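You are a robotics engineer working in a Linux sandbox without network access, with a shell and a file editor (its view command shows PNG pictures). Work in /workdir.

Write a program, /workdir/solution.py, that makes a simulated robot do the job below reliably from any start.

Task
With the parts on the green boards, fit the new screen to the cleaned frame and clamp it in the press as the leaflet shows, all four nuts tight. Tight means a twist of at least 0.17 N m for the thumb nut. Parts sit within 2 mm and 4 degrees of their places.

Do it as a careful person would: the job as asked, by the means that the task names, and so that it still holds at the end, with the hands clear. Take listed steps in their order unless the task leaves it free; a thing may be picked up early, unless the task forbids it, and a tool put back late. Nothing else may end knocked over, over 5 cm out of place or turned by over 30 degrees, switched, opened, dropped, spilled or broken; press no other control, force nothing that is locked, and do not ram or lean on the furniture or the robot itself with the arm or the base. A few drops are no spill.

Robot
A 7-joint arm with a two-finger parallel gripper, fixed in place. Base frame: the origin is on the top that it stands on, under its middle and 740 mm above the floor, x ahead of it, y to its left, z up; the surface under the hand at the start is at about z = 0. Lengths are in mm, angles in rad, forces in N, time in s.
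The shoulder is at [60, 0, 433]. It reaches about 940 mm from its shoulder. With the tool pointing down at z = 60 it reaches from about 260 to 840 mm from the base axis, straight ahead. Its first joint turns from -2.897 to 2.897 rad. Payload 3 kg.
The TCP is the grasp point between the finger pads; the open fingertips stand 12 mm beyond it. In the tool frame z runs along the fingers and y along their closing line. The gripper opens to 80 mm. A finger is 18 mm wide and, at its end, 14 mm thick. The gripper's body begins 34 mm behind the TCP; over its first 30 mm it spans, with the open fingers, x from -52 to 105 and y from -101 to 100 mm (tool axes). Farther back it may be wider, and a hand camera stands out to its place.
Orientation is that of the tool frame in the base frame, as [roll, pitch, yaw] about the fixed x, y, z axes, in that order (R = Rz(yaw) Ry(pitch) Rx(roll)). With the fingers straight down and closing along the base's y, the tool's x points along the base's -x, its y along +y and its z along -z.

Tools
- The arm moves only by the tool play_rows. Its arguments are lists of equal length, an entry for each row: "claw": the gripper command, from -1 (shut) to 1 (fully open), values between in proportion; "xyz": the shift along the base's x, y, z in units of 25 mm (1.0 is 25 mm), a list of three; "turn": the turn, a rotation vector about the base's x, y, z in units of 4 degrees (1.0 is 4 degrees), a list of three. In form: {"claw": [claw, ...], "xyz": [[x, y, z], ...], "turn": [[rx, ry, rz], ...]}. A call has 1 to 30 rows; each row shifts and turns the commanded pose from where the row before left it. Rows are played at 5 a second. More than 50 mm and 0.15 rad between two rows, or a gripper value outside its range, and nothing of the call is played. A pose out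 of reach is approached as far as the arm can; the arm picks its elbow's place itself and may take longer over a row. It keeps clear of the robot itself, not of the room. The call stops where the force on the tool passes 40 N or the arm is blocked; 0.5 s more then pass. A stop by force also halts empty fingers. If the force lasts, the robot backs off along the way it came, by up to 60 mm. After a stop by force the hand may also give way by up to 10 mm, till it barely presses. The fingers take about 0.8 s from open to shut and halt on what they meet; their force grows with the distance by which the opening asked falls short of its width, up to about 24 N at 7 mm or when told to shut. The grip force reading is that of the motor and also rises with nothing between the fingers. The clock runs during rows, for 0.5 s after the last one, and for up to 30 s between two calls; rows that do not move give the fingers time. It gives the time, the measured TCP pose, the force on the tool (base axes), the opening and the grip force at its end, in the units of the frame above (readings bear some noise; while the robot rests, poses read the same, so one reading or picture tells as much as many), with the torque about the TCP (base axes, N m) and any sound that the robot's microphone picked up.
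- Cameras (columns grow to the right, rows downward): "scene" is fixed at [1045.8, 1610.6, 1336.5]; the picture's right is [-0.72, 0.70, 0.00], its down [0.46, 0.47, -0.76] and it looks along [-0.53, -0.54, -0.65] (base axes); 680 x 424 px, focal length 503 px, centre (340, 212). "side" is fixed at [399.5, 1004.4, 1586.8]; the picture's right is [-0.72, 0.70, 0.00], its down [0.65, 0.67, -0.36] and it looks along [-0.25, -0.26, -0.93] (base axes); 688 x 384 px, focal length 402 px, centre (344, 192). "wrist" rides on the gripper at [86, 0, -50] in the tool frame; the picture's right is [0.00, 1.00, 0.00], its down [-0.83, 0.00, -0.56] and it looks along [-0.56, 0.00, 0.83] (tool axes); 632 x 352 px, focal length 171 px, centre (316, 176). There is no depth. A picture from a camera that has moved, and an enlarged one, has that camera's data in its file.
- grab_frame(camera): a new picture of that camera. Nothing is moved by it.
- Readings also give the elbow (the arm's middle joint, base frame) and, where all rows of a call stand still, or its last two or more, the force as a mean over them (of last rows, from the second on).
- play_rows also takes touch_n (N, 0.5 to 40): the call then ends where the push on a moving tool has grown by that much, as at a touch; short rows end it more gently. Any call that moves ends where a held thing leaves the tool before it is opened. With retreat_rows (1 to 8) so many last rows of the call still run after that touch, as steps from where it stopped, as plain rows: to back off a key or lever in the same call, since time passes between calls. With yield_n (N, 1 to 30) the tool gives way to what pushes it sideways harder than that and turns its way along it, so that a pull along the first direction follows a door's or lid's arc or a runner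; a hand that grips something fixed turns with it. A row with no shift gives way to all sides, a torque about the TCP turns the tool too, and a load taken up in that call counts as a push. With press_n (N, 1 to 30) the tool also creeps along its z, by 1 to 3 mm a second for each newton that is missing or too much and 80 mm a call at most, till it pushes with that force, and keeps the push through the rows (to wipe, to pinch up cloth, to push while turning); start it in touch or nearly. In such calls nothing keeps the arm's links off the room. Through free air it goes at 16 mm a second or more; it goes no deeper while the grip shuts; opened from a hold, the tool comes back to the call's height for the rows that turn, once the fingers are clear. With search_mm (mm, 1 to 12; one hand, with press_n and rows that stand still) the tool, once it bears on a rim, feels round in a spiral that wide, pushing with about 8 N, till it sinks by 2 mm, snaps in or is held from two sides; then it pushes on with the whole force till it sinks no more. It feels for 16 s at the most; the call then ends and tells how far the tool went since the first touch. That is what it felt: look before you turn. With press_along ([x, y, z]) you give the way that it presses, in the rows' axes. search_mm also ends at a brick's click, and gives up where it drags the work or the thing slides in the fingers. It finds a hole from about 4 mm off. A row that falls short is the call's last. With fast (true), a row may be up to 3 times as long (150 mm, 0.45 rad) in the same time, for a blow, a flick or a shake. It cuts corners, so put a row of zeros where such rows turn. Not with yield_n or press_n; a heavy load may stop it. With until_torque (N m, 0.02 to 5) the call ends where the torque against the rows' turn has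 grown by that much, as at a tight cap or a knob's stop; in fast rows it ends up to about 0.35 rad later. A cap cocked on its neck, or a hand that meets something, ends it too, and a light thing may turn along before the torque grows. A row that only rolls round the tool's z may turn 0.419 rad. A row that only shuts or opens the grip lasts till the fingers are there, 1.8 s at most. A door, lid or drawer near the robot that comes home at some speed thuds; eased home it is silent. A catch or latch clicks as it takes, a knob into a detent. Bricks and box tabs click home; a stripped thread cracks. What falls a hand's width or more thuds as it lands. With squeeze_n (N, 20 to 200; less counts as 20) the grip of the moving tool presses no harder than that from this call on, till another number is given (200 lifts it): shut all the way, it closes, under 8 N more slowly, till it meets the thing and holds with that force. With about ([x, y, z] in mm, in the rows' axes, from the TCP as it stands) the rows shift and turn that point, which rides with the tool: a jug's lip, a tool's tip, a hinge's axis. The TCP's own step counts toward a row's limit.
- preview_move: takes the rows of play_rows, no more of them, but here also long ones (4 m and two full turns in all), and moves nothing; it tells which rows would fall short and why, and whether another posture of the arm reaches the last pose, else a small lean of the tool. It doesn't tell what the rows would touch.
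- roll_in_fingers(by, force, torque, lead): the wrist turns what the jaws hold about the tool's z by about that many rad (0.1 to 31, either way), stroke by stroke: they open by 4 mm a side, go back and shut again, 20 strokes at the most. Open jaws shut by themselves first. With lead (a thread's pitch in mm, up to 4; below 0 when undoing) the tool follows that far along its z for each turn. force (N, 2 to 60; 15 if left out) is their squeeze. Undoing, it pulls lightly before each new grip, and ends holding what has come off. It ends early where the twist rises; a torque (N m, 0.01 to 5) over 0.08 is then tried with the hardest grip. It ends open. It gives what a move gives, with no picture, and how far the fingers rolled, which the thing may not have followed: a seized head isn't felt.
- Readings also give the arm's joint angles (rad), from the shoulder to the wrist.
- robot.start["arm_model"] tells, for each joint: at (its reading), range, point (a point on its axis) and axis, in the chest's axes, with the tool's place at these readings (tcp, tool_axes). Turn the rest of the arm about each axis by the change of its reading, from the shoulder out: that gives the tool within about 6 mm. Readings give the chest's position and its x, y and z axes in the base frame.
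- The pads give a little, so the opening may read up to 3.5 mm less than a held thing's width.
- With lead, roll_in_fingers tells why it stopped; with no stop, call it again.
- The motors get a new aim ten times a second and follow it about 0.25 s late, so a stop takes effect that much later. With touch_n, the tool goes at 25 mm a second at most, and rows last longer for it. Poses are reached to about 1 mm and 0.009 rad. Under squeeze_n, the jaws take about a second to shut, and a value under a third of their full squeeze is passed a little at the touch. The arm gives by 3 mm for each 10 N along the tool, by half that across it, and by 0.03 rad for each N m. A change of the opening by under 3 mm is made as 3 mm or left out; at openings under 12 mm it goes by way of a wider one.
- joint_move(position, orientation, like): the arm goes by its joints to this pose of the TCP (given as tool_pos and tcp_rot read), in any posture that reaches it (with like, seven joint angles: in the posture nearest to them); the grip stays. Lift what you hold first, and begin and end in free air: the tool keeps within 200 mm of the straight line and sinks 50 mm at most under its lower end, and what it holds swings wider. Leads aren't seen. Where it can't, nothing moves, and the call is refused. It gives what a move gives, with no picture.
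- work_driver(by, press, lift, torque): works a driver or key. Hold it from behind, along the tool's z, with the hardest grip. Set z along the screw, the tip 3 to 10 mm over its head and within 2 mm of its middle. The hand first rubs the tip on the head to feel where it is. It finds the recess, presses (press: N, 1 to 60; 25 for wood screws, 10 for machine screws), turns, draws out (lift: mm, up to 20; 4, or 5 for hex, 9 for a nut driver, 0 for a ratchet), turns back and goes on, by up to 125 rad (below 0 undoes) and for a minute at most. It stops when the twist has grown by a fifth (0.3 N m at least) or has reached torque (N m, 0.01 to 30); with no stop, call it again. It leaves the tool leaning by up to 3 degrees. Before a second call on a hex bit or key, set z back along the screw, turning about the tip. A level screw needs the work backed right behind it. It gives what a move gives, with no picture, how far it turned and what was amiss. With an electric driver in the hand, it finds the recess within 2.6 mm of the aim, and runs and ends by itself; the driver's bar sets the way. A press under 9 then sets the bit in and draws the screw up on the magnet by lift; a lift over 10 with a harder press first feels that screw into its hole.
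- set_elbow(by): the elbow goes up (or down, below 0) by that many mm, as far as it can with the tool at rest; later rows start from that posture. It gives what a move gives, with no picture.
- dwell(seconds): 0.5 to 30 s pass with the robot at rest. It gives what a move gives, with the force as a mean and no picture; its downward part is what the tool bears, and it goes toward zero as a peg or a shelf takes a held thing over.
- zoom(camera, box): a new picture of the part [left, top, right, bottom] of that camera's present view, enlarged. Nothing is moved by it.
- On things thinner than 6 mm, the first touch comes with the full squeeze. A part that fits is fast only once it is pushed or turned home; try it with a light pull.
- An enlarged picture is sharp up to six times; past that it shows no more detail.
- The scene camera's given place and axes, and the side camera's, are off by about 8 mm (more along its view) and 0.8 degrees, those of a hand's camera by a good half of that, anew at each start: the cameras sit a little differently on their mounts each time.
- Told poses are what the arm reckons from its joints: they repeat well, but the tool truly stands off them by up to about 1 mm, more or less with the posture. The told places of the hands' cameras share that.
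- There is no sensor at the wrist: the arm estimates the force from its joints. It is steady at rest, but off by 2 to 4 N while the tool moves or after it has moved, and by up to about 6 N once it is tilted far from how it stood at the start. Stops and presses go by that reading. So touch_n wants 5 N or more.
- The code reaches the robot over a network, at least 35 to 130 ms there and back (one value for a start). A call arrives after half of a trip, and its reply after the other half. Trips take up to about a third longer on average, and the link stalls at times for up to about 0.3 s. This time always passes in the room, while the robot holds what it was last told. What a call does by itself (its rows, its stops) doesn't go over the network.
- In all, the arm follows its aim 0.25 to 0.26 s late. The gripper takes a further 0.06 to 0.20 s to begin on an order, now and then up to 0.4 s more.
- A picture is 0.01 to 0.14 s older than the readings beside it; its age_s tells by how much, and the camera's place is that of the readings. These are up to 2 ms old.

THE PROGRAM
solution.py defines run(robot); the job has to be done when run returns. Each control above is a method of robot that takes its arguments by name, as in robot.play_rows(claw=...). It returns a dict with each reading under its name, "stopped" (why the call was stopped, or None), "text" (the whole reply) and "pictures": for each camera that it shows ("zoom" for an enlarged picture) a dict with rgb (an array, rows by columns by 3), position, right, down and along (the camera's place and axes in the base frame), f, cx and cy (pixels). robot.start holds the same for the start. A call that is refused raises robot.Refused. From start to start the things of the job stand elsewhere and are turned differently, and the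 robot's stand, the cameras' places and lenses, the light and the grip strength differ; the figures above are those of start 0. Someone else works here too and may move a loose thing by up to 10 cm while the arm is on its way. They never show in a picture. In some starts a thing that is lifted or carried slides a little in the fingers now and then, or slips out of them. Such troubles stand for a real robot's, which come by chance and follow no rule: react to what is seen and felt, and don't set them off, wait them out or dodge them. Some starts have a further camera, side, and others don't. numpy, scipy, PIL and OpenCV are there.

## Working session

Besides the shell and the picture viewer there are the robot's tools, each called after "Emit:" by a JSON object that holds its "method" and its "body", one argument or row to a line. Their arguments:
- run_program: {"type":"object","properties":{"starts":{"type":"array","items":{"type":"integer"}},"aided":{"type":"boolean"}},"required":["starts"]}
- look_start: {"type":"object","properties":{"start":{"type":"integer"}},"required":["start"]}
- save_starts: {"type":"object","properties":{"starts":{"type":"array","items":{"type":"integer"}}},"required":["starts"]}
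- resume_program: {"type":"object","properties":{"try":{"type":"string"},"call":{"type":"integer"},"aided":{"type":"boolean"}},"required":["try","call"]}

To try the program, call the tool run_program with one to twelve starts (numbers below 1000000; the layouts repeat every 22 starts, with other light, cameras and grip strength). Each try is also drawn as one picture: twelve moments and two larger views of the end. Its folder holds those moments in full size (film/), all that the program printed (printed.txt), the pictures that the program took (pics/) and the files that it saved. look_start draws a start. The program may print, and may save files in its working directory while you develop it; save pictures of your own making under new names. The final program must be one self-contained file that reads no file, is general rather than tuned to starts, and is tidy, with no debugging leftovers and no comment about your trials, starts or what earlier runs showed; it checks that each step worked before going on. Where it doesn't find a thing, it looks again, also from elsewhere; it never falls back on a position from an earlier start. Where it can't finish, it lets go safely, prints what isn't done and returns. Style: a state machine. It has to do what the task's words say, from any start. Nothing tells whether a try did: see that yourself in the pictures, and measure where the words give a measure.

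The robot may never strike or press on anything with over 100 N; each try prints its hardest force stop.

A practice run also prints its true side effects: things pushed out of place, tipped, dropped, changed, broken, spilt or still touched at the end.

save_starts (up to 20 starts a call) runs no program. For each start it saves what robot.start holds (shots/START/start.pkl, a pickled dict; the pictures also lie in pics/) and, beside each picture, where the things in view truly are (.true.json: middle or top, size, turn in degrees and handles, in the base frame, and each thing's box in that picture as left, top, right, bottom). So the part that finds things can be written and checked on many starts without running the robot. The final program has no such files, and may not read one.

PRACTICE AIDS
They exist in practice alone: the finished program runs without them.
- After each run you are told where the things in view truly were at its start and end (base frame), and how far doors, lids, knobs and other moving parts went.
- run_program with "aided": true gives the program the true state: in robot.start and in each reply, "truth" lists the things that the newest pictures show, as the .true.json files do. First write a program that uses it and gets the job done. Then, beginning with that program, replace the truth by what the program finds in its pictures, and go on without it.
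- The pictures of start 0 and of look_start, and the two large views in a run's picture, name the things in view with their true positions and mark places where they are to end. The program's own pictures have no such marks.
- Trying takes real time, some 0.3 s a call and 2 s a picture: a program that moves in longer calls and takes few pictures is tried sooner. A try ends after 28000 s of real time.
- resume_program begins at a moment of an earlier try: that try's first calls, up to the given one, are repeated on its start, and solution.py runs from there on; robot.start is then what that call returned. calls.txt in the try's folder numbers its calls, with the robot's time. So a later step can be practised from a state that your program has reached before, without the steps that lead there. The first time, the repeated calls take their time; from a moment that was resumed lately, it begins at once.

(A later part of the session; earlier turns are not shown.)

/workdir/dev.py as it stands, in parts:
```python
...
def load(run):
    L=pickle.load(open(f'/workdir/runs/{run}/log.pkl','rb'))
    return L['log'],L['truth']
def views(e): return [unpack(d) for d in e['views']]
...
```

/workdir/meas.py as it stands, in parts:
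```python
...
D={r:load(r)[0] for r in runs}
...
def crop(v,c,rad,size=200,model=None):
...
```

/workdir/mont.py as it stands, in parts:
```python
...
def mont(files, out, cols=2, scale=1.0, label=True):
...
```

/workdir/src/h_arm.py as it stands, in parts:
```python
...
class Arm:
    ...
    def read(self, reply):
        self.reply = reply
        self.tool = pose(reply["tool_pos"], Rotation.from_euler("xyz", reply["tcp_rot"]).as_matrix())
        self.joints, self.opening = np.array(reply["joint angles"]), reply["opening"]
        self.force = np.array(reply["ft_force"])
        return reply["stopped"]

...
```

```bash
cd /workdir && cat src/g_hand.py src/h_arm.py
```

```text
# ----------------------------------------------------------------------------------------------
# The robot's own shape and reach.
# ----------------------------------------------------------------------------------------------

TIP = 12.0
HAND_BOXES = [box((-32, -101, -110), (32, 101, -34)), box((-53, -35, -90), (-32, 35, -44)),
              box((32, -30, -100), (97, 30, -48)), box((97, -30, -100), (112, 30, -60)),
              box((-62, -62, -300), (62, 62, -110))]


def finger_boxes(opening, tip=TIP):
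    steps = ((9, 0, 14.4, -6.5, tip), (10, 4, 20, -14, -6.5), (11, 8, 26, -34, -14))
    return [box((-x, side * (opening / 2 + inner), back), (x, side * (opening / 2 + outer), front))
            for x, inner, outer, back, front in steps for side in (1, -1)]


def finger_model(opening):
    """The edges of the fingers that the wrist camera sees, in the tool's frame."""
    lines = (((9.0, 9.39, -5.5), (9.0, 9.39, 8.2), Y, -1), ((8.87, 14.29, -5.5), (8.87, 14.29, 8.2), Y, 0),
             ((9.0, 1.5, 9.17), (9.0, 8.4, 9.17), Z, -1), ((-8.0, 1.5, -6.22), (-8.0, 7.0, -6.22), -Z, -1),
             ((9.2, 17.0, -8.63), (10.24, 23.51, -20.0), Y, 0))
    model = Model()
    for start, end, outward, contrast in lines:
        model += edge_model(np.linspace(start, end, 12), unit(np.subtract(end, start)), X, X, outward, 0, contrast)
    model += skin_model(np.linspace((9, 3, -4), (9, 7, 7), 8), X, DARK)
    model = model.at(shift(y=opening / 2))
    return model + model.at(np.diag([1.0, -1, 1, 1]))


class Chain:
    """The arm's kinematics, for telling what is in easy reach."""

    def __init__(self, start):
        model, chest = start["arm_model"], np.array(start["chest position"])
        self.at, self.axes = np.array(model["at"]), unit(model["axis"])
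        self.points = np.array(model["point"]) + chest
        self.low, self.high = np.transpose(model["range"])
        self.tool = pose(model["tcp"] + chest, Rotation.from_matrix(np.transpose(model["tool_axes"])).as_matrix())
        self.shoulder = self.points[0]

    def forward(self, joints):
        """The tool's pose and how it moves with each joint."""
        link, points, axes = np.eye(4), [], []
        rotations = Rotation.from_rotvec(self.axes * (joints - self.at)[:, None]).as_matrix()
        for rotation, point, axis in zip(rotations, self.points, self.axes):
            points.append(place(link, point))
            axes.append(link[:3, :3] @ axis)
            link = link @ pose(point - rotation @ point, rotation)
        tool = link @ self.tool
        return tool, np.c_[np.cross(axes, tool[:3, 3] - points), axes].T

    def polar(self, tool):
        """A tool pose as bearing, radius, height, the wrist's twist, and lean (three numbers)."""
        away = tool[:3, 3] - self.shoulder
        lean = unit(np.cross(-Z, tool[:3, 2])) * np.radians(angle(-Z, tool[:3, 2]))
        yaw = heading(Rotation.from_rotvec(-lean).apply(-tool[:3, 0]))
        return np.r_[heading(away), np.hypot(*away[:2]), tool[2, 3], wrap(yaw - heading(away) - 45) + 45, lean]

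    def unpolar(self, values):
        bearing, radius, height, twist = values[:4]
        position = self.shoulder * (1, 1, 0) + place(turn(Z, bearing), (radius, 0, height))
        return nudge(np.r_[position, values[4:]]) @ tool_down(bearing + twist)

    def solve(self, goal):
        """Joint angles with the elbow up that hold the tool at a pose; None if it is out of reach."""
        values = self.polar(goal)
        joints = np.array([np.radians(values[0]), 0.5, 0, 2.0, 0, 0.7, -np.radians(values[3])])
        across = place(turn(Z, values[0]), Y)
        in_plane = self.unpolar(np.r_[values[:4], across * (across @ values[4:])])
        weights = np.array([1, 1, 1, 300, 300, 300])
        low, high = self.low + (0.1, 0.1, 0.1, 0.55, 0.1, 0.02, 0.15), self.high - (0.1, 0.1, 0.1, 0.02, 0.1, 0.1, 0.15)
        for target, rounds in ((in_plane, 8), (goal, 30)):
            for _ in range(rounds):
                tool, change = self.forward(joints)
                error, change = difference(target, tool) * weights, change * weights[:, None]
                if np.linalg.norm(error) < 0.5:
                    break
                held = ((joints <= low) | (joints >= high)) * 1e4
                step = np.linalg.solve(change.T @ change + np.diag(50 + held), change.T @ error)
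                joints = np.clip(joints + step * min(1, 0.4 / abs(step).max()), low, high)
        return joints if np.linalg.norm(error) < 0.5 else None


class Trouble(Exception):
    """Something didn't go as planned; the step is tried again."""


class Dropped(Trouble):
    """The held thing has left the fingers."""


class Arm:
    """Moves the tool and works the fingers. Every move starts from the measured pose."""

    def __init__(self, robot):
        self.robot, self.chain, self.claw = robot, Chain(robot.start), 1.0
        self.read(robot.start)

    def read(self, reply):
        self.reply = reply
        self.tool = pose(reply["tool_pos"], Rotation.from_euler("xyz", reply["tcp_rot"]).as_matrix())
        self.joints, self.opening = np.array(reply["joint angles"]), reply["opening"]
        self.force = np.array(reply["ft_force"])
        return reply["stopped"]

    def play(self, steps, **options):
        """Plays steps of six numbers as rows. Gives why they were stopped, if they were."""
        for first in range(0, len(steps), 30):
            rows = np.array(steps[first:first + 30])
            stopped = self.read(self.robot.play_rows(claw=[self.claw] * len(rows), xyz=(rows[:, :3] / 25).tolist(),
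                                                     turn=(np.degrees(rows[:, 3:]) / 4).tolist(), **options))
            if stopped:
                return stopped
        return None

    def steps_through(self, goals, stride):
        steps, last = [], self.tool
        for goal in goals:
            step = difference(goal, last)
            count = int(max(np.linalg.norm(step[:3]) / stride, np.linalg.norm(step[3:]) / 0.14)) + 1
            steps, last = steps + [step / count] * count, goal
        return steps

    def move(self, *goals, stride=48.0):
        """Moves through free air."""
        stopped = self.play(self.steps_through(goals, stride))
        if stopped:
            raise Trouble(f"a move was stopped: {stopped}")
        if np.linalg.norm(self.tool[:3, 3] - goals[-1][:3, 3]) > 6:
            raise Trouble("a move fell short")

    def feel(self, goal, stride=1.0, touch=6.0):
        """Moves slowly until it gets there or touches something. Tells whether it touched."""
        return bool(self.play(self.steps_through([goal], stride), touch_n=touch))

    def settle(self, goal, points, tolerance, tries=12, slack=0.5):
        """Corrects the pose until points of the tool's frame are within tolerance of their
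        places sideways, and within slack in height."""
        for _ in range(tries):
            errors = place(goal, points) - place(self.tool, points)
            if np.hypot(*errors[:, :2].T).max() < tolerance and abs(errors[:, 2].mean()) < slack:
                return
            self.move(moved(self.tool, 0.8 * difference(goal, self.tool)))

    def set_opening(self, opening):
        self.claw = float(np.clip(opening / 40 - 1, -1, 1))
        self.play([np.zeros(6)])

    def take_posture(self, goal):
        """Goes by the joints to a pose in free air, with the elbow up."""
        joints = self.chain.solve(goal)
        if joints is not None:
            orientation = Rotation.from_matrix(goal[:3, :3]).as_euler("xyz")
            self.read(self.robot.joint_move(position=goal[:3, 3].tolist(), orientation=orientation.tolist(),
                                            like=joints.tolist()))

    def raise_elbow(self):
        if abs(self.joints[2]) > 0.3:
            self.read(self.robot.set_elbow(by=200))

    def can_follow(self, stations):
        """Asks the robot whether it could go through the stations, from where it is."""
        poses = [self.tool]
        for station in stations:
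            poses += self.arc(poses[-1], station, 250, 0.9)
        poses = [poses[int(round(i))] for i in np.linspace(0, len(poses) - 1, min(len(poses), 31))]
        rows = np.array([difference(b, a) for a, b in zip(poses, poses[1:])])
        try:
            reply = self.robot.preview_move(claw=[self.claw] * len(rows), xyz=(rows[:, :3] / 25).tolist(),
                                            turn=(np.degrees(rows[:, 3:]) / 4).tolist())
        except self.robot.Refused:
            return False
        return "fall short" not in reply["text"]

    def arc(self, start, goal, stride=44.0, turning_stride=0.135):
        """Poses that swing round the base from start to goal, the way that the wrist can turn."""
        a, b = self.chain.polar(start), self.chain.polar(goal)
        change = abs(b - a)
        length = np.linalg.norm((np.radians(change[0]) * max(a[1], b[1]), change[1], change[2]))
        turning = np.radians(abs((b - a)[0] + (b - a)[3])) + np.linalg.norm(change[4:])
        count = int(max(length / stride, turning / turning_stride)) + 1
        return [self.chain.unpolar(a + (b - a) * (i + 1) / count) for i in range(count)]


class Camera:
    """The wrist camera. Its true place on the hand is measured on the fingers and the press."""

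    WIDE, MIDDLE = (120, 0, 512, 218), (160, 45, 472, 219)

    def __init__(self, arm):
        self.arm = arm
        self.lens = picture = arm.robot.start["pictures"]["wrist"]
        axes = Rotation.from_matrix(np.c_[picture["right"], picture["down"], picture["along"]]).as_matrix()
        self.mount = inverse(arm.tool) @ pose(picture["position"], axes)
        self.white = white_of(picture)
        self.finger_views = []

    def view(self, picture):
        return View(picture, self.arm.tool @ self.mount, self.arm.tool, self.white)

    def zoom(self, bounds):
        return self.view(self.arm.robot.zoom(camera="wrist", box=[float(b) for b in bounds])["pictures"]["zoom"])

    def shoot(self, points):
        """An enlarged picture that holds the given points."""
        whole = self.view(self.lens)
        pixels = np.clip(whole.project(np.asarray(points)), 0, whole.size)
        shape = whole.size / whole.size[0]
        size = shape * np.clip((np.ptp(pixels, axis=0) / shape).max(), whole.size[0] / 6, whole.size[0])
        corner = np.clip((pixels.min(0) + pixels.max(0) - size) / 2, 0, whole.size - size)
        return self.zoom(np.r_[corner, corner + size])

    def shoot_around(self, middle, radius):
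        return self.shoot(middle + radius * np.array([X, -X, Y, -Y]) @ self.arm.tool[:3, :3].T)

    def look_at_fingers(self):
        """Keeps a picture of the empty fingers, and sets the camera's place by it."""
        fingers = finger_model(self.arm.opening)
        view = self.shoot(place(self.arm.tool, fingers.edges[:, POINT] * (1, 1.25, 1.6)))
        view.camera, view.tool, where = self.mount, np.eye(4), np.eye(4)
        if not self.finger_views:
            front = pose((9, 0, 0), np.c_[Y, Z, X])
            where = search(fingers.at(inverse(front)), [view], front, [np.eye(4)], (14, 18, 18), 1.0)[0][1] @ inverse(front)
        where, _ = fit(fingers, where, [view], (2, 1.5, 1, 0.7, 0.5), (30, 30, 30, 0.005, 0.005, 0.005))
        self.mount = inverse(where) @ self.mount
        self.finger_views.append((view, fingers))

    def calibrate(self, model, where, views, reaches):
        """Fits the camera's place and the pose of a level thing together. Gives that pose."""
        for reach in reaches:
            matrix, pull = np.diag([0.01, 0.01, 0.01, 10, 10, 10, 0.01, 0.01, 0.01, 1e9, 1e9, 10]), np.zeros(12)
            for view, thing, moves in [(v, model.at(where), 1) for v in views] + [(*f, 0) for f in self.finger_views]:
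                view.camera = view.tool @ self.mount
                points, planes, errors, weights = edge_equations(view, thing, reach if moves else 0.5)
                own = -lever(place(inverse(view.tool), points), planes @ view.tool[:3, :3], self.mount[:3, 3])
                change = np.c_[own, moves * lever(points, planes, where[:3, 3])]
                weights = weights * (min(view.scale(where[:3, 3]) / 2, 1) ** 2 if moves else 10)
                matrix += change.T @ (change * weights[:, None])
                pull -= change.T @ (weights * errors)
            step = np.linalg.solve(matrix, pull)
            self.mount, where = moved(self.mount, step[:6]), upright(moved(where, step[6:]))
        for view in views:
            view.camera = view.tool @ self.mount
        return where
```

```bash
cd /workdir && cat src/i_bench.py src/j_scout.py; cat build.sh devtail.py exp.py dev.py
```

```text
# ----------------------------------------------------------------------------------------------
# What stands on the bench, as points, and ways through the room that keep clear of it.
# ----------------------------------------------------------------------------------------------

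STAND = box((-215, -145, 65), (155, 220, 105))


def thinned(points, cell):
    return points[np.unique(np.round(points / cell), axis=0, return_index=True)[1]]


def agreed(clouds, radius):
    """The points that the relief of another view bears out."""
    trees = [cKDTree(cloud) for cloud in clouds]
    kept = []
    for cloud in clouds:
        near = sum(np.isfinite(tree.query(cloud, [3], distance_upper_bound=radius)[0][:, 0]) for tree in trees)
        kept.append(cloud[near >= 2])
    return np.vstack(kept)


def clusters(points, gap):
    """The points in groups that lie more than a gap apart."""
    pairs = cKDTree(points).query_pairs(gap, output_type="ndarray")
    links = coo_matrix((np.ones(len(pairs)), pairs.T), (len(points),) * 2)
    count, labels = connected_components(links, directed=False)
    return [points[labels == label] for label in range(count)]


def tall_things(points):
    """The outsides of leaflets and other large things, closed down to the bench."""
    hulls = [np.zeros((0, 3))]
    points = thinned(points[(points[:, 2] > 28) & (distance_to(points, [STAND]) > 25)], 5)
    for group in clusters(points, 12):
        if (group[:, 2] > 80).sum() > 100:
            hull = ConvexHull(np.vstack([group, group * (1, 1, 0)]), qhull_options="QJ")
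            low, high = hull.min_bound - 20, hull.max_bound + 20
            cells = np.mgrid[low[0]:high[0]:7, low[1]:high[1]:7, 20:high[2]:7].reshape(3, -1).T
            outside = np.full(len(cells), -np.inf)
            for face in hull.equations:
                outside = np.maximum(outside, cells @ face[:3] + face[3])
            hulls.append(cells[abs(outside) < 5])
    return np.vstack(hulls)


def box_skin(middle, half, step):
    outline = rectangle(2 * half[0], 2 * half[1])
    return place(middle, (wall(outline, -half[2], half[2], step) + patch(outline, half[2], step)).skin[:, POINT])


def lowest(tool, boxes):
    return min(place(tool, middle[:3, 3])[2] - abs(tool[2, :3] @ middle[:3, :3]) @ half for middle, half in boxes)


def clearance(tool, boxes, points, limit):
    """How far boxes of the tool's frame are from the bench and from points, up to a limit."""
    bottom = lowest(tool, boxes)
    local = place(inverse(tool), points[points[:, 2] > bottom - limit])
    result = min(bottom, limit)
    for middle, half in boxes:
        near = local[(abs(local - middle[:3, 3]) < abs(middle[:3, :3]) @ half + limit).all(1)]
        result = distance_to(near, [(middle, half)]).min(initial=result)
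    return result


class Scout:
    """Looks at the bench, keeps its map, and takes the hand from place to place."""

    def __init__(self, arm, camera):
        self.arm, self.camera = arm, camera
        self.press = None
        self.tall = box_skin(*STAND, 8)
        self.low = np.zeros((0, 3))
        self.survey_views = []

    def obstacles(self):
        return np.vstack([self.tall, self.low])

    def way(self, start, goal, boxes, margin=10.0):
        """The stations of the lowest clear way between two poses; None if there is none."""
        points, base = self.obstacles(), min(start[2, 3], goal[2, 3])
        for height in np.r_[base:base + 100:10, base + 100:480:30]:
            a, b = (shift(z=max(height - p[2, 3], 0)) @ p for p in (start, goal))
            if all(clearance(p, boxes, points, margin) >= margin for p in self.arm.arc(a, b, 15)[::-1] + [a]):
                pairs = zip((a, b, goal), (start, a, b))
                return [p for p, last in pairs if abs(difference(p, last)).max() > 0.005]
        return None

    def route(self, start, goals, boxes):
        """Like way, through several goals."""
        stations = []
        for before, goal in zip([start] + goals, goals):
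            way = self.way(before, goal, boxes)
            if way is None:
                return None
            stations += way
        return stations

    def hand(self, load=()):
        return HAND_BOXES + finger_boxes(self.arm.opening) + list(load)

    def travel(self, goal, load=()):
        stations = self.way(self.arm.tool, goal, self.hand(load))
        if stations is None:
            raise Trouble("there is no clear way")
        for station in stations:
            self.arm.move(*self.arm.arc(self.arm.tool, station))

    def eye_at(self, point, yaw, pitch):
        """The tool's pose that has the camera at a point."""
        turned = tool_down(yaw, pitch)
        return shift(*(point - place(turned, self.camera.mount[:3, 3]))) @ turned

    def find_press(self):
        arm, camera = self.arm, self.camera
        arm.move(shift(z=max(400 - arm.tool[2, 3], 0)) @ arm.tool)
        first = arm.chain.polar(arm.tool)[0]
        for bearing in sorted((first, 0, 60, -60, 120, -120), key=lambda b: abs(b - first)):
            arm.take_posture(arm.chain.unpolar(np.r_[bearing, 450, 430, 0, 0, 0, 0]) @ turn(Y, 12))
            view = camera.zoom((60, 0, 572, 212))
            below = pose((*view.eye[:2], 12)) @ turn(Z, bearing) @ shift(x=120)
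            for _, guess in search(PRESS, [view], below, [turn(Z, a) for a in range(0, 360, 5)], (330, 550, 0), 5.0, 3):
                close = camera.shoot_around(guess[:3, 3], 125)
                _, guess = search(PRESS, [close], guess, [turn(Z, a + b) for a in (0, 180) for b in range(-8, 9, 2)], (16, 16, 6), 2.0)[0]
                where, score = fit(PRESS, guess, [close], (4, 3, 2, 1.5, 1), (30, 30, 5, 0.003, 0.003, 1))
                if score > 0.4:
                    self.press = upright(where)
                    return
        raise Trouble("the press isn't to be seen")

    def overhead(self, x, y, z, pitch):
        """A reachable pose near the one with the camera over a place of the press's frame."""
        tool = self.eye_at(place(self.press, (x, y, z)), heading(-self.press[:3, 1]), pitch)
        away = (tool[:3, 3] - self.arm.chain.shoulder) * (1, 1, 0)
        tool = shift(*(unit(away) * np.clip(np.linalg.norm(away), 290, 760) - away)) @ tool
        for _ in range(12):
            if self.arm.chain.solve(tool) is not None:
                return tool
            tool = shift(*(unit(away) * (20 if np.linalg.norm(away) < 450 else -20))) @ tool
        return None

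    def pictures_from(self, tools, bounds):
        views = []
        for tool in tools:
            if tool is not None and all(np.linalg.norm((tool - view.tool)[:3, 3]) > 40 for view in views):
                self.arm.move(*self.arm.arc(self.arm.tool, tool))
                views.append(self.camera.zoom(bounds))
        return views

    def survey(self):
        """Flies over the bench and maps it."""
        arm, camera = self.arm, self.camera
        arm.move(shift(z=max(340 - arm.tool[2, 3], 0)) @ arm.tool)
        columns = (-340, -160, 20, 200)
        spots = [(x, y) for y, order in ((170, 1), (10, -1), (-150, 1)) for x in columns[::order]]
        views = self.pictures_from([self.overhead(x, y, 410, 25) for x, y in spots], camera.MIDDLE)
        spots = ((-60, 60, 420), (-130, 60, 460), (-130, 130, 410), (-200, 60, 420))
        fronts = self.pictures_from([self.overhead(*spot, -18) for spot in spots], camera.WIDE)
        self.press = camera.calibrate(PRESS, self.press, views + fronts, (6, 4, 3, 2, 1.5))
        self.low = thinned(agreed(relief(views, np.arange(-6, 60, 2.0), 2), 3), 2)
        self.tall = np.vstack([box_skin(*STAND, 8), tall_things(agreed(relief(fronts, np.arange(-10, 310, 4.0), 2), 6))])
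        self.survey_views = views + fronts

    def viewpoints(self, target, height, yaws=()):
        """Three clear and reachable poses from which the camera sees a point from different sides."""
        boxes, points = self.hand(), self.obstacles()
        self.arm.raise_elbow()
        now = heading(-self.arm.tool[:3, 0])
        patterns = ((15, ((-0.45, 0.4), (-0.45, -0.4), (0.25, 0))), (0, ((-0.75, 0.35), (-0.75, -0.35), (-0.15, 0))),
                    (-20, ((-1.1, 0.35), (-1.1, -0.35), (-0.5, 0))))
        options = [(abs(wrap(yaw - now)) / 90 + 2 * rank + 6 * (scale - 1), yaw, rank, scale)
                   for yaw in yaws or now + np.arange(0, 360, 30) for rank in range(3) for scale in (1, 1.25, 1.6, 2.2)]
        for _, yaw, rank, scale in sorted(options):
            pitch, offsets = patterns[rank]
            eyes = [target + place(turn(Z, yaw), (x, y, 1)) * height * scale for x, y in offsets]
            tools = [self.eye_at(eye, yaw, pitch) for eye in eyes]
            if (all(clearance(shift(z=rise) @ tool, boxes, points, 15) >= 15 for tool in tools for rise in (0, 40, 80, 140))
                    and all(cKDTree(np.linspace(eye, target + 15 * Z, 40)).query(self.tall)[0].min() > 10 for eye in eyes)
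                    and all(self.arm.chain.solve(tool) is not None for tool in tools)):
                tools.sort(key=lambda tool: np.linalg.norm((tool - self.arm.tool)[:3, 3]))
                stations = self.route(self.arm.tool, tools, boxes)
                if stations and self.arm.can_follow(stations):
                    return tools
        raise Trouble("there is no place to look from")

    def inspect(self, target, radius, height, yaws=()):
        """Three close pictures of a place."""
        views = []
        for tool in self.viewpoints(target, height, yaws):
            self.travel(tool)
            views.append(self.camera.shoot_around(target, radius))
        return views

    def measure_press(self):
        views = self.inspect(self.press[:3, 3], 90, 190, [heading(-self.press[:3, 1]) + a for a in (0, 20, -20)])
        self.arm.set_opening(30)
        self.camera.look_at_fingers()
        self.arm.set_opening(80)
        views += self.inspect(self.press[:3, 3], 105, 190, [heading(self.press[:3, 0]) + a for a in (0, 20, -20)])
        self.press = self.camera.calibrate(PRESS, self.press, views, (3, 2, 1.5, 1, 0.8, 0.6, 0.6))
        return views
#!/bin/bash
# build.sh [final | file...]
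cd /workdir; cat src/[a-z]_*.py > solution.py
if [ "$1" != final ]; then cat devtail.py "$@" >> solution.py; fi
python3 -m py_compile solution.py && wc -l solution.py


# ---- development only
import pickle, time, traceback
np.set_printoptions(precision=2, suppress=True, linewidth=200)
LOG = []
TRUTH = {}
CALLS = []
def pack(v): return dict(rgb=v.raw, f=v.f, centre=v.centre, camera=v.camera, tool=v.tool, white=v.white)
_vi = View.__init__
def _init(self, picture, camera, tool=None, white=(1., 1., 1.)):
    _vi(self, picture, camera, tool, white); self.raw = picture['rgb']; self.white = white
View.__init__ = _init
def keep(tag, views=(), **k): LOG.append(dict(tag=tag, views=[pack(v) for v in views], **k))
class Spy:
    def __init__(s, robot): s.r = robot; s.start = robot.start; s.Refused = robot.Refused; s.n = 0; s.note(robot.start)
    def note(s, r):
        T = r.get('truth', [])
        for t in T if isinstance(T, list) else T['things']: TRUTH[(t['name'], tuple(t['centre']))] = t
    def __getattr__(s, name):
        def call(**k):
            r = getattr(s.r, name)(**k); s.n += 1; s.note(r)
            CALLS.append((s.n, name, {a: b for a, b in k.items() if a not in ('xyz', 'turn', 'claw')}, len(k.get('claw', ())), r.get('text')))
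            if r.get('stopped'): print('  call', s.n, name, 'STOP', r['stopped'])
            return r
        return call
def save():
    with open('log.pkl', 'wb') as f: pickle.dump(dict(log=LOG, calls=CALLS, truth=list(TRUTH.values())), f)
def run(robot):
    robot=Spy(robot); arm=Arm(robot); cam=Camera(arm); sc=Scout(arm,cam)
    try:
        cam.look_at_fingers(); m0=cam.mount; sc.find_press(); p0=sc.press; sc.survey(); m1=cam.mount; p1=sc.press
        keep('survey',sc.survey_views,low=sc.low,tall=sc.tall,press=sc.press)
        V=sc.measure_press(); S=np.array([1,1,1,1e3,1e3,1e3])
        keep('press',V,press=sc.press,mount=cam.mount); keep('fingers',[f[0] for f in cam.finger_views])
        print(difference(m1,cam.mount)*S,sc.press[2,3]); done=set()
        for _ in range(2):
          for key,t in list(TRUTH.items()):
            n=t['name']
            if key in done or not any(k in n for k in ('cleaned phone frame','selfie','earpiece','replacement screen','pressure pad','press plate','end stop','stop sleeve','thumb nut','fingerprint')): continue
            big=max(t['size'])>100; done.add(key)
            try: keep(n,sc.inspect(np.array(t['centre']),95 if big else 45,190 if big else 160),truth=t)
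            except Trouble as e: print(n,t['centre'],e,robot.n)
    except Exception: traceback.print_exc()
    save()
import glob,pickle,time,os,sys
for _f in sorted(glob.glob('/workdir/src/[a-y]_*.py')): exec(compile(open(_f).read(),_f,'exec'))
from mont import mont
np.set_printoptions(precision=2, suppress=True, linewidth=200)
def toolpose(r): return pose(r['tool_pos'],Rotation.from_euler('xyz',r['tcp_rot']).as_matrix())
def cloudpic(pts,P,xr=(-620,520),yr=(-420,420),res=1.2,zmax=40):
    q=place(inverse(P),pts); im=np.zeros((int((yr[1]-yr[0])/res),int((xr[1]-xr[0])/res),3),'u1')
    o=np.argsort(pts[:,2]); z=pts[o,2]; q=q[o]
    v=np.where(z<zmax,z/zmax*170,170+(z-zmax)/(280-zmax)*85); col=cv2.applyColorMap(np.clip(v,0,255).astype('u1')[:,None],cv2.COLORMAP_TURBO)[:,0,::-1]
    u=((q[:,0]-xr[0])/res).astype(int); w=((yr[1]-q[:,1])/res).astype(int); k=(u>=0)&(u<im.shape[1]-1)&(w>=0)&(w<im.shape[0]-1)
    for a in (0,1):
        for b in (0,1): im[w[k]+a,u[k]+b]=col[k]
    return im
def draw(view,model,scale=2,boxes=(),im=None,col=(255,0,0)):
    if im is None: im=cv2.resize(np.clip(view.rgb,0,255).astype('u1'),None,fx=scale,fy=scale,interpolation=cv2.INTER_CUBIC)
    for u in view.project(model.seen_from(view.eye,boxes)[0][:,POINT]):
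        if abs(u).max()<5000: cv2.circle(im,tuple(int(round(x)) for x in ((u+.5)*scale-.5)*16),12,col,-1,cv2.LINE_AA,4)
    return im
def planeview(view,F,xr,yr,res,step=5,gamma=1):
    xs=np.arange(xr[0],xr[1],res); ys=np.arange(yr[1],yr[0],-res)
    uv=view.project(place(F,grid(xs,ys))).astype('f4')
    im=np.clip(cv2.remap(view.rgb,uv[...,0],uv[...,1],cv2.INTER_CUBIC),0,255); im=(255*(im/255.)**gamma).astype('u1'); ov=im.copy()
    if not step: return im
    for x in np.arange(np.ceil(xr[0]/step)*step,xr[1],step):
        u=int(round((x-xr[0])/res)); cv2.line(ov,(u,0),(u,im.shape[0]),(255,0,255),1); cv2.putText(im,f'{x:g}',(u+2,10),0,.4,(255,0,0))
    for y in np.arange(np.ceil(yr[0]/step)*step,yr[1],step):
        v=int(round((yr[1]-y)/res)); cv2.line(ov,(0,v),(im.shape[1],v),(255,0,255),1); cv2.putText(im,f'{y:g}',(2,v-2),0,.4,(255,0,0))
    return cv2.addWeighted(im,.8,ov,.2,0)
def unpack(d):
    v=View(dict(rgb=d['rgb'],f=d['f'],cx=d['centre'][0]+.5,cy=d['centre'][1]+.5),d['camera'],d['tool'],d['white']); return v
def load(run):
    L=pickle.load(open(f'/workdir/runs/{run}/log.pkl','rb'))
    return L['log'],L['truth']
def views(e): return [unpack(d) for d in e['views']]
def u8(v): return np.clip(v.rgb,0,255).astype('u1')
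```

View /workdir/start0/pics/000_scene.png

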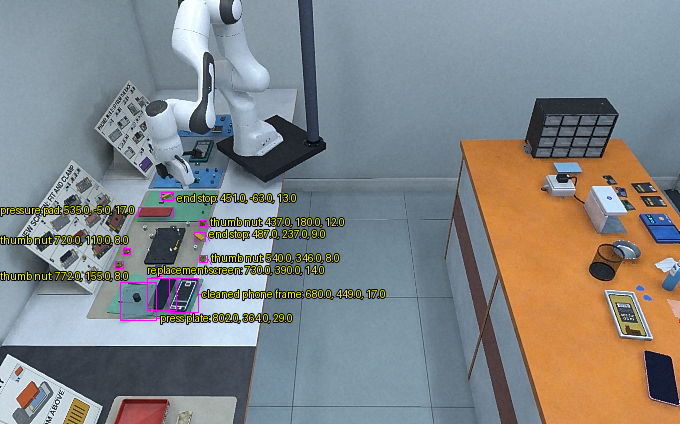

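View /workdir/start0/pics/000_wrist.png

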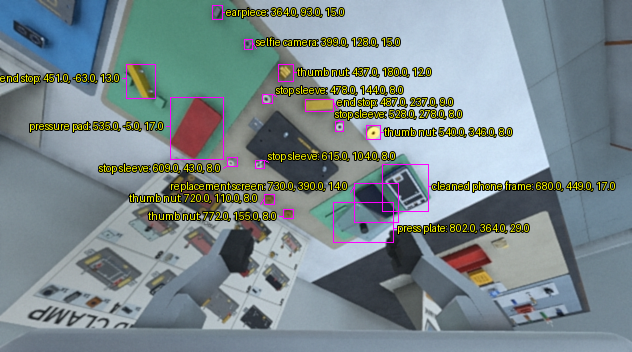

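```bash
cd /workdir && cat meas.py truthtab.py t25.py t26.py; ls v | head -100; ls runs; python3 - <<'E'
import pickle
T=pickle.load(open('truth_all.pkl','rb'))
print(type(T)); 
k=list(T)[0] if isinstance(T,dict) else 0
print(k, T[k] if not isinstance(T[k],dict) else T[k].keys())
E
```

```text
exec(open('dev.py').read())
runs=['014_start4','014_start6','014_start7','014_start9','014_start11','014_start13','014_start18','014_start19','012_start0']
D={r:load(r)[0] for r in runs}
def instances(name,level=True):
    out=[]
    for r in runs:
        for e in D[r]:
            if e['tag']==name and (not level or e['truth']['tilt']<3):
                t=e['truth']; out.append(dict(run=r,V=views(e),t=t,where=pose(t['centre'])@turn(Z,t['yaw'])))
    return out
def crop(v,c,rad,size=200,model=None):
    c=np.array(c,float); u=v.project(c); s=rad*v.scale(c); k=size/(2*s)
    M=np.array([[k,0,size/2-u[0]*k],[0,k,size/2-u[1]*k]])
    im=cv2.warpAffine(u8(v),M,(size,size),flags=cv2.INTER_CUBIC)
    if model is not None:
        for p in v.project(model.seen_from(v.eye)[0][:,POINT]):
            q=M@np.r_[p,1]
            if abs(q).max()<5000: cv2.circle(im,tuple(int(round(x*16)) for x in q),12,(255,0,0),-1,cv2.LINE_AA,4)
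    return im
def average(I,z,xr,yr,res,step=5,F=np.eye(4),gamma=1):
    acc=0;w=0
    xs=np.arange(xr[0],xr[1],res); ys=np.arange(yr[1],yr[0],-res)
    for i in I:
        for v in i['V']:
            uv=v.project(place(i['where']@F,grid(xs,ys,z))).astype('f4'); m=v.contains(uv)[...,None]
            acc=acc+cv2.remap(v.rgb,uv[...,0],uv[...,1],cv2.INTER_CUBIC)*m; w=w+m
    im=np.clip(acc/np.maximum(w,1),0,255); im=(255*(im/255.)**gamma).astype('u1'); ov=im.copy()
    if not step: return im
    for x in np.arange(np.ceil(xr[0]/step)*step,xr[1],step):
        u=int(round((x-xr[0])/res)); cv2.line(ov,(u,0),(u,im.shape[0]),(255,0,255),1); cv2.putText(im,f'{x:g}',(u+2,10),0,.4,(255,0,0))
    for y in np.arange(np.ceil(yr[0]/step)*step,yr[1],step):
        v=int(round((yr[1]-y)/res)); cv2.line(ov,(0,v),(im.shape[1],v),(255,0,255),1); cv2.putText(im,f'{y:g}',(2,v-2),0,.4,(255,0,0))
    return cv2.addWeighted(im,.8,ov,.2,0)
def bundle(fn,P,I,reaches,free=None,tilt=0.003):
    P=dict(P); names=list(free or P); n=len(names)
    for reach in reaches:
        base=fn(**P); N=len(base.edges); dm=[]
        for k in names:
            for h in (0.003,-0.003):
                m=fn(**{**P,k:P[k]+h})
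                if len(m.edges)==N: dm.append((m.edges[:,POINT]-base.edges[:,POINT])/h); break
            else: raise Exception(k)
        dm=np.array(dm); dm[abs(dm)>3]=0
        tree=cKDTree(base.edges[:,POINT])
        A=np.eye(n+6*len(I))*0.3; b=np.zeros(len(A))
        for j,i in enumerate(I):
            w0=i['where']; placed=base.at(w0); ws=[]
            idx=np.r_[np.arange(n),n+6*j+np.arange(6)]
            A[idx[-3:-1],idx[-3:-1]]+=reach**2/tilt**2; A[idx[-1],idx[-1]]+=10
            b[idx[-3:-1]]+=reach**2/tilt**2*np.cross(w0[:3,2],Z)[:2]
            for v in i['V']:
                pts,pl,err,w=edge_equations(v,placed,reach); ws+=list(w)
                if not len(pts): continue
                k=tree.query(place(inverse(w0),pts))[1]
                J=np.c_[np.einsum('pkd,kd->kp',dm[:,k],pl@w0[:3,:3]),lever(pts,pl,w0[:3,3])]
                A[np.ix_(idx,idx)]+=J.T@(J*w[:,None]); b[idx]-=J.T@(w*err)
            i['score']=np.mean(ws)
        s=np.linalg.solve(A,b)
        for k,d in zip(names,s): P[k]+=d
        for j,i in enumerate(I): i['where']=moved(i['where'],s[n+6*j:n+6*j+6])
    sd=np.sqrt(np.diag(np.linalg.inv(A)))[:n]*0.2
    print(", ".join(f"{k}={P[k]:.2f}" for k in names),"sd max",sd.max().round(2))
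    print('scores',np.array([i['score'] for i in I]))
    e=np.array([i['where'][:3,3]-i['t']['centre'] for i in I]); print('err mean',np.median(e,0),'sd',e.std(0)); print('z',np.array([i['where'][2,3] for i in I]))
    return P
def show(I,model,rad,fn,size=240,cols=6,n=18):
    mont([crop(i['V'][k%3],i['where'][:3,3],rad,size,model.at(i['where'])) for k,i in enumerate(I[:n])],fn,cols,label=False)
NAMES={'end stop':STOP,'cleaned phone frame':FRAME,'fingerprint reader':READER,'earpiece':EARPIECE,'selfie camera':SELFIE,'replacement screen':SCREEN,'pressure pad':PAD,'stop sleeve':SLEEVE,'press plate':PLATE,'thumb nut':NUT}
import pickle,json,glob,numpy as np
def truth(i):
    T={}
    fs=glob.glob(f'runs/00[59]_start{i}/log.pkl')
    for f in fs:
        for t in pickle.load(open(f,'rb'))['truth']: T[(t['name'],tuple(t['centre']))]=t
    for f in glob.glob(f'shots/{i}/pics/*.true.json'):
        j=json.load(open(f)); j=j['things'] if isinstance(j,dict) else j
        for t in j: T[(t['name'],tuple(t['centre']))]=t
    return list(T.values())
if __name__=='__main__':
  ALL={}
  for i in range(20):
    T=truth(i); ALL[i]=T
    pad=[t for t in T if 'pad' in t['name']][0]; yaw=round(pad['yaw']/45)*45
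    f=np.array([np.cos(np.radians(yaw)),np.sin(np.radians(yaw)),0]); u=np.array([-f[1],f[0],0])
    c=np.array(pad['centre'])*[1,1,0]-f*88+u*180
    s=f'{i} h{yaw+90} c({c[0]:.0f},{c[1]:.0f}):'
    for t in sorted(T,key=lambda t:t['name']):
        d=np.array(t['centre'])-c; n=t['name'].split()[-1][:3]
        if n in('pad','ear','cam'): continue
        s+=f" {n}({d@u:.0f},{-d@f:.0f}"+(f",z{d[2]:.0f}" if n in('sto','rea') or d[2]>9 and n in('nut','sle') else '')+(f",T{t['tilt']}" if t['tilt']>1 else '')+')'
    print(s)
  pickle.dump(ALL,open('truth_all.pkl','wb'))
exec(open('meas.py').read())
for r in runs[int(sys.argv[1])::2]:
    e=D[r][0]; S=Survey(views(e)[:-4]); P=e['press']; T=load(r)[1]
    for name,part in NAMES.items():
        if len(sys.argv)>2 and not any(a in name for a in sys.argv[2:]): continue
        t=time.time(); h=list(S.hunches(part)); c=np.array([x[1][:3,3] for x in h]); res=[]; used=set()
        for x in T:
            if x['name']==name:
                d=np.linalg.norm((c-x['centre'])[:,:2],axis=1); k=np.argmax(d<10) if d.min()<10 else d.argmin(); res.append(f'#{k} d{d[k]:.0f} s{h[k][0]:.2f}'); used|=set(np.nonzero(d<15)[0])
        print(name[:12],r[9:],len(h),f'{time.time()-t:.1f}s',' | '.join(res),' other',[(round(float(x[0]),2),*place(inverse(P),x[1][:3,3])[:2].astype(int).tolist()) for k,x in enumerate(h) if k not in used][:3])
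exec(open('meas.py').read())
ims=[]
for r in ['014_start6','014_start18']:
    e=D[r][0]; S=Survey(views(e)[:-4]); P=e['press']; T=load(r)[1]
    t=[x for x in T if x['name']=='earpiece']; print(t); c=np.array(t[0]['centre']); print(place(inverse(P),c))
    pts=np.vstack(S.clouds); k=np.linalg.norm((pts-c)[:,:2],axis=1)<9; print(np.bincount(((pts[k,2]+6)/2).round().astype(int)))
    vs=sorted([v for v in S.views if v.contains(v.project(c),5)],key=lambda v:np.linalg.norm(v.eye-c))[:4]
    ims+=[crop(v,c,65,300) for v in vs]
mont(ims,'v/a.png',4,label=False)
a.png
b.png
c.png
fr.png
m.png
nut.png
pad.png
pl.png
s0.png
s1.png
s2.png
s3.png
s4.png
s5.png
sc.png
sl.png
small.png
stop.png
002_start0
003_start0
004_start0
005_start0
005_start1
005_start10
005_start11
005_start2
005_start3
005_start4
005_start5
005_start6
005_start7
005_start8
005_start9
006_start7
007_start7
008_start7
009_start12
009_start13
009_start14
009_start15
009_start16
009_start17
009_start18
009_start19
010_start0
011_start0
012_start0
012_start4
013_start15
014_start11
014_start13
014_start18
014_start19
014_start4
014_start6
014_start7
014_start9
<class 'dict'>
0 [{'name': 'cleaned phone frame', 'centre': [680.0, 449.0, 17.0], 'size': [136.0, 60.0, 8.0], 'yaw': -140.0, 'tilt': 0, 'foot_top_z': [13.0, 21.0], 'box': [169, 278, 198, 312]}, {'name': 'selfie camera', 'centre': [399.0, 128.0, 15.0], 'size': [9.0, 9.0, 4.0], 'yaw': -135.0, 'tilt': 0, 'foot_top_z': [13.0, 18.0]}, {'name': 'earpiece', 'centre': [364.0, 93.0, 15.0], 'size': [7.0, 13.0, 4.0], 'yaw': -135.0, 'tilt': 0, 'foot_top_z': [13.0, 17.0]}, {'name': 'replacement screen', 'centre': [730.0, 390.0, 14.0], 'size': [133.0, 57.0, 2.0], 'yaw': -140.0, 'tilt': 1, 'foot_top_z': [13.0, 16.0], 'box': [147, 278, 176, 310]}, {'name': 'pressure pad',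 'centre': [535.0, -5.0, 17.0], 'size': [126.0, 52.0, 7.0], 'yaw': -45.0, 'tilt': 0, 'foot_top_z': [13.0, 20.0], 'box': [138, 207, 173, 217]}, {'name': 'press plate', 'centre': [802.0, 364.0, 29.0], 'size': [138.0, 104.0, 31.0], 'yaw': -122.0, 'tilt': 1, 'foot_top_z': [13.0, 46.0], 'box': [120, 282, 156, 320]}, {'name': 'end stop', 'centre': [487.0, 237.0, 9.0], 'size': [16.0, 50.0, 17.0], 'yaw': -176.0, 'tilt': 0, 'foot_top_z': [0.0, 17.0], 'box': [194, 232, 205, 241]}, {'name': 'end stop', 'centre': [451.0, -63.0, 13.0], 'size': [16.0, 50.0, 17.0], 'yaw': 85.0, 'tilt': 90, 'foot_top_z': [5.0, 21.0], 'box': [161, 192, 173, 200]}, {'name': 'stop sleeve', 'centre': [528.0, 278.0, 8.0], 'size': [14.0, 14.0, 16.0], 'yaw': -15.0, 'tilt': 0, 'foot_top_z': [0.0, 16.0]}, {'name': 'stop sleeve', 'centre': [609.0, 43.0, 8.0], 'size': [14.0, 14.0, 16.0], 'yaw': 64.0, 'tilt': 0, 'foot_top_z': [0.0, 16.0]}, {'name': 'stop sleeve', 'centre': [478.0, 144.0, 8.0], 'size': [14.0, 14.0, 16.0], 'yaw': -2.0, 'tilt': 0, 'foot_top_z': [0.0, 16.0]}, {'name': 'stop sleeve', 'centre': [615.0, 104.0, 8.0], 'size': [14.0, 14.0, 16.0], 'yaw': -170.0, 'tilt': 0, 'foot_top_z': [0.0, 16.0]}, {'name': 'thumb nut', 'centre': [720.0, 110.0, 8.0], 'size': [25.0, 25.0, 15.0], 'yaw': -21.0, 'tilt': 0, 'foot_top_z': [0.0, 15.0], 'box': [123, 248, 130, 254]}, {'name': 'thumb nut', 'centre': [772.0, 155.0, 8.0], 'size': [25.0, 25.0, 15.0], 'yaw': -173.0, 'tilt': 0, 'foot_top_z': [0.0, 15.0], 'box': [115, 261, 123, 268]}, {'name': 'thumb nut', 'centre': [540.0, 346.0, 8.0], 'size': [25.0, 25.0, 15.0], 'yaw': -110.0, 'tilt': 0, 'foot_top_z': [0.0, 15.0], 'box': [199, 255, 207, 262]}, {'name': 'thumb nut', 'centre': [437.0, 180.0, 12.0], 'size': [25.0, 25.0, 15.0], 'yaw': -47.0, 'tilt': 90, 'foot_top_z': [-5.0,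 28.0], 'box': [199, 220, 206, 226]}]
```

```bash
cd /workdir && python3 truthtab.py && cat > t27.py <<'E'
exec(open('meas.py').read())
ims=[]
for r in ['012_start0','014_start4','014_start11','014_start18']:
    for e in D[r]:
        if e['tag'] in ('earpiece','selfie camera','fingerprint reader'):
            ims.append(crop(views(e)[0],e['truth']['centre'],28,260))
mont(ims,'v/a.png',6,label=False)
E
python3 t27.py; ls runs/002_start0 runs/002_start0/pics | head -40; ls runs/003_start0/pics runs/004_start0/pics | head -60
```

```text
0 h45 c(600,185): fra(244,130) sto(-43,117,z9) sto(-280,-70,z13,T90) pla(270,-16) scr(237,53) sle(15,117) sle(-94,-106) sle(-115,58) sle(-46,-67) nut(32,-137) nut(101,-142) nut(72,157) nut(-118,112,z12,T90)
1 h45 c(628,294): fra(187,191) sto(20,221,z9) sto(-284,-34,z14) rea(-287,-80,z7) pla(135,7) scr(198,114) sle(-242,-186) sle(-131,212) sle(-13,178) sle(-150,114,z13) nut(-7,98) nut(-38,-118) nut(-299,202) nut(-239,-281)
2 h90 c(292,400): fra(280,77) sto(29,-82,z9) sto(-273,-20,z14) rea(-378,-39,z7) pla(328,-55) scr(276,-1) sle(-90,93) sle(-321,85,z13) sle(-38,-111) sle(-84,-126) nut(141,-113) nut(-274,-229) nut(-34,110)
3 h90 c(294,505): pla(-398,-46) gla(-420,-121) fra(218,183) sto(-297,-108,z14) sto(-303,-21,z14) rea(-222,31,z7) boa(-390,24) lea(20,-285) boa(242,86) pla(290,33) scr(237,107) sle(112,-153) sle(37,-104) nut(-42,-117) nut(28,154) nut(-241,-261) nut(-99,-85) boa(-232,-16)
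4 h45 c(494,150): gla(-420,-121) fra(294,109) sto(-24,-116,z9) sto(-261,-125,z14) rea(-116,-58,z2) lea(29,-277) boa(270,12) pla(350,-49,T9) scr(276,33,T9) sle(-8,129) sle(-109,87) sle(-171,75,z13) nut(99,-117) nut(-131,15,z10,T43) nut(-100,-123) nut(-140,200) boa(-232,-17)
5 h45 c(494,150): fra(282,92) sto(-89,94,z9) sto(-248,-115,z14,T3) lea(20,-285) boa(261,-5) pla(265,-36) scr(265,16) sle(-266,4,z13) sle(-238,-50,z13) sle(-70,-84) sle(5,-133) nut(-103,293) nut(-325,89,z13) nut(-29,178) nut(-116,186) boa(-232,-17)
6 h45 c(600,256): fra(246,166) sto(-283,-183,z9) sto(-46,-115,z9) rea(-189,159,z2) lea(20,-285) boa(250,66) pla(258,38) scr(249,88) sle(-49,187) sle(-336,112,T90) sle(-119,114) sle(-120,-123) nut(37,116) nut(-82,114) nut(-230,215) nut(-133,202) boa(-232,-17)
7 h45 c(565,291): fra(253,114) sto(-116,-47,z8,T90) sto(-271,-257,z9) lea(24,-270) boa(246,15) pla(154,-24,T2) scr(249,36) sle(-232,-76,z13) sle(-278,42,z13) sle(-343,64,T90) nut(105,149) nut(-41,-139) nut(-58,163) nut(-223,172) boa(-232,-16)
8 h90 c(294,505): pla(-420,-14) fra(234,71) sto(-85,82,z9) sto(-257,-23,z14) rea(-409,-89,z7) boa(-414,56) lea(20,-285) boa(231,-28) pla(275,-87) scr(232,-6) sle(105,25,T90) nut(29,78) nut(22,-100) nut(-55,-108) boa(-232,-16)
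9 h45 c(530,185): fra(234,176) sto(-274,3,z14) sto(-5,-131,z9) rea(-81,-46,z14) pla(227,44) scr(234,99) sle(-336,-131,T90) sle(-165,222) sle(-242,-236) sle(63,145) nut(63,-128) nut(-96,91) nut(-36,78) nut(-203,61,z13) boa(-232,-16)
10 h90 c(244,555): fra(228,67) sto(-256,-240,z9) sto(-174,201,z9) boa(-390,24) lea(20,-285) boa(227,-33) pla(158,-59,T2) scr(227,-11,T2) sle(-22,231) sle(-60,87) sle(-108,153) sle(-41,-96) nut(-240,-131,z13) nut(49,-139) nut(-243,-34,z13) nut(-295,-32,z13) boa(-232,-16)
11 h45 c(565,220): gla(-434,-117) fra(177,180) sto(3,-84,z9) sto(-268,-212,z9) rea(-390,-29,z11,T54) lea(20,-284) boa(203,84) pla(300,23,T6) scr(197,105) sle(-53,-90) sle(-109,143) sle(-34,-152) nut(-80,235) nut(-63,107) nut(-82,295) nut(-87,-139)
12 h45 c(565,291): fra(263,95) sto(-157,23,z14) sto(-220,-224,z9) rea(-242,-55,z7) lea(43,-277) boa(248,-4) pla(269,-38) scr(251,18) sle(-8,119) sle(-86,-134) sle(-102,117) sle(-246,259) nut(-34,214) nut(55,102) nut(-41,-121) nut(-301,13,z13) boa(-232,-16)
13 h90 c(294,605): pla(-398,-46) gla(-420,-121) fra(169,184) sto(-247,42,z14) sto(-23,79,z9) rea(31,101,z2) boa(-390,24) lea(9,-275) boa(218,96) pla(202,77,T2) scr(207,116,T2) sle(-15,-114) sle(-319,-192) sle(-324,29,z13) sle(-201,60,z13) nut(-244,-264) nut(-139,119,z13) nut(-34,194) nut(-275,163) boa(-232,-16)
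14 h45 c(553,299): fra(239,190) sto(-53,65,z9) sto(-308,-38,z14) rea(-275,222,z2) pla(292,47) scr(249,112) sle(-116,261) sle(-191,69,z13) sle(-213,258) sle(92,-81) nut(-240,-35,z13) nut(-286,-126,z13) nut(-86,166) nut(81,-134) boa(-229,-14)
15 h45 c(565,150): fra(282,94) spe(-378,99) sto(-250,-86,z16) sto(-81,-128,z9) rea(-280,-70,z7) lea(-1,-280) boa(268,-5) pla(31,104,T5) scr(272,17) sle(-294,170) sle(-167,193) sle(-300,17,z13) sle(69,-91) nut(-285,-153,z13) nut(-264,84,z13) nut(33,-140) nut(-99,203) boa(-232,-16)
16 h90 c(305,504): pla(-406,-17) gla(-419,-94) fra(287,166) sto(-92,-67,z8,T90) sto(-158,54,z14) rea(-376,-57,z7) boa(-407,54) lea(21,-274) boa(265,69) pla(-15,118,T6) scr(270,90) sle(-85,-119) sle(53,-128) sle(-196,59,z13) sle(-156,124,z13) nut(-277,-150,z13) nut(-36,-60) nut(-105,267) nut(-151,173) boa(-234,-17)
17 h90 c(303,501): pla(-394,-37) fra(231,173) spe(-374,108) sto(-251,44,z14) sto(-292,-142,z14) rea(59,-58,z2) boa(-386,33) lea(24,-276) boa(251,75) pla(302,12) scr(247,97) sle(23,166) sle(-137,222) sle(-11,-99) sle(94,-125) nut(-204,177) nut(-60,159) nut(39,-120) nut(-55,-97) boa(-232,-15)
18 h45 c(545,228): fra(207,90) sto(-300,15,z14) sto(-273,83,z14) rea(-181,128,z5,T37) lea(53,-286) boa(246,-2) pla(319,12,T8) scr(238,19,T8) sle(60,68) sle(67,134) sle(-63,68) sle(-89,-94) nut(-58,111) nut(-2,-142) nut(-147,22,z13) nut(-110,211) boa(-229,-14)
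19 h-45 c(220,-565): pla(-398,-46) fra(273,102) spe(-377,99) sto(-239,202,z9) sto(-179,51,z14) rea(-345,167,z2) lea(69,-272) boa(270,2) pla(273,-31) scr(271,24) sle(121,157) sle(-68,90) sle(-35,84) sle(-144,67,z13) nut(-225,-226) nut(-82,311) nut(-42,-90) nut(-106,19) boa(-232,-15)
runs/002_start0:
calls.txt
film
film.png
pics
printed.txt
solution.py

runs/002_start0/pics:
000_scene.json
000_scene.png
000_side.json
000_side.png
000_wrist.json
000_wrist.png
001_zoom.json
001_zoom.png
002_zoom.json
002_zoom.png
003_zoom.json
003_zoom.png
004_zoom.json
004_zoom.png
005_zoom.json
005_zoom.png
006_zoom.json
006_zoom.png
007_zoom.json
007_zoom.png
runs/003_start0/pics:
000_scene.json
000_scene.png
000_side.json
000_side.png
000_wrist.json
000_wrist.png
002_wrist.json
002_wrist.png
003_zoom.json
003_zoom.png
004_zoom.json
004_zoom.png
005_zoom.json
005_zoom.png
006_zoom.json
006_zoom.png
007_zoom.json
007_zoom.png
008_zoom.json
008_zoom.png
009_zoom.json
009_zoom.png
010_zoom.json
010_zoom.png
011_zoom.json
011_zoom.png
014_wrist.json
014_wrist.png

runs/004_start0/pics:
000_scene.json
000_scene.png
000_side.json
000_side.png
000_wrist.json
000_wrist.png
002_wrist.json
002_wrist.png
003_zoom.json
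003_zoom.png
006_wrist.json
006_wrist.png
007_zoom.json
007_zoom.png
009_wrist.json
009_wrist.png
010_zoom.json
010_zoom.png
012_wrist.json
012_wrist.png
013_zoom.json
013_zoom.png
016_wrist.json
016_wrist.png
017_zoom.json
017_zoom.png
019_wrist.json
019_wrist.png
020_zoom.json
```

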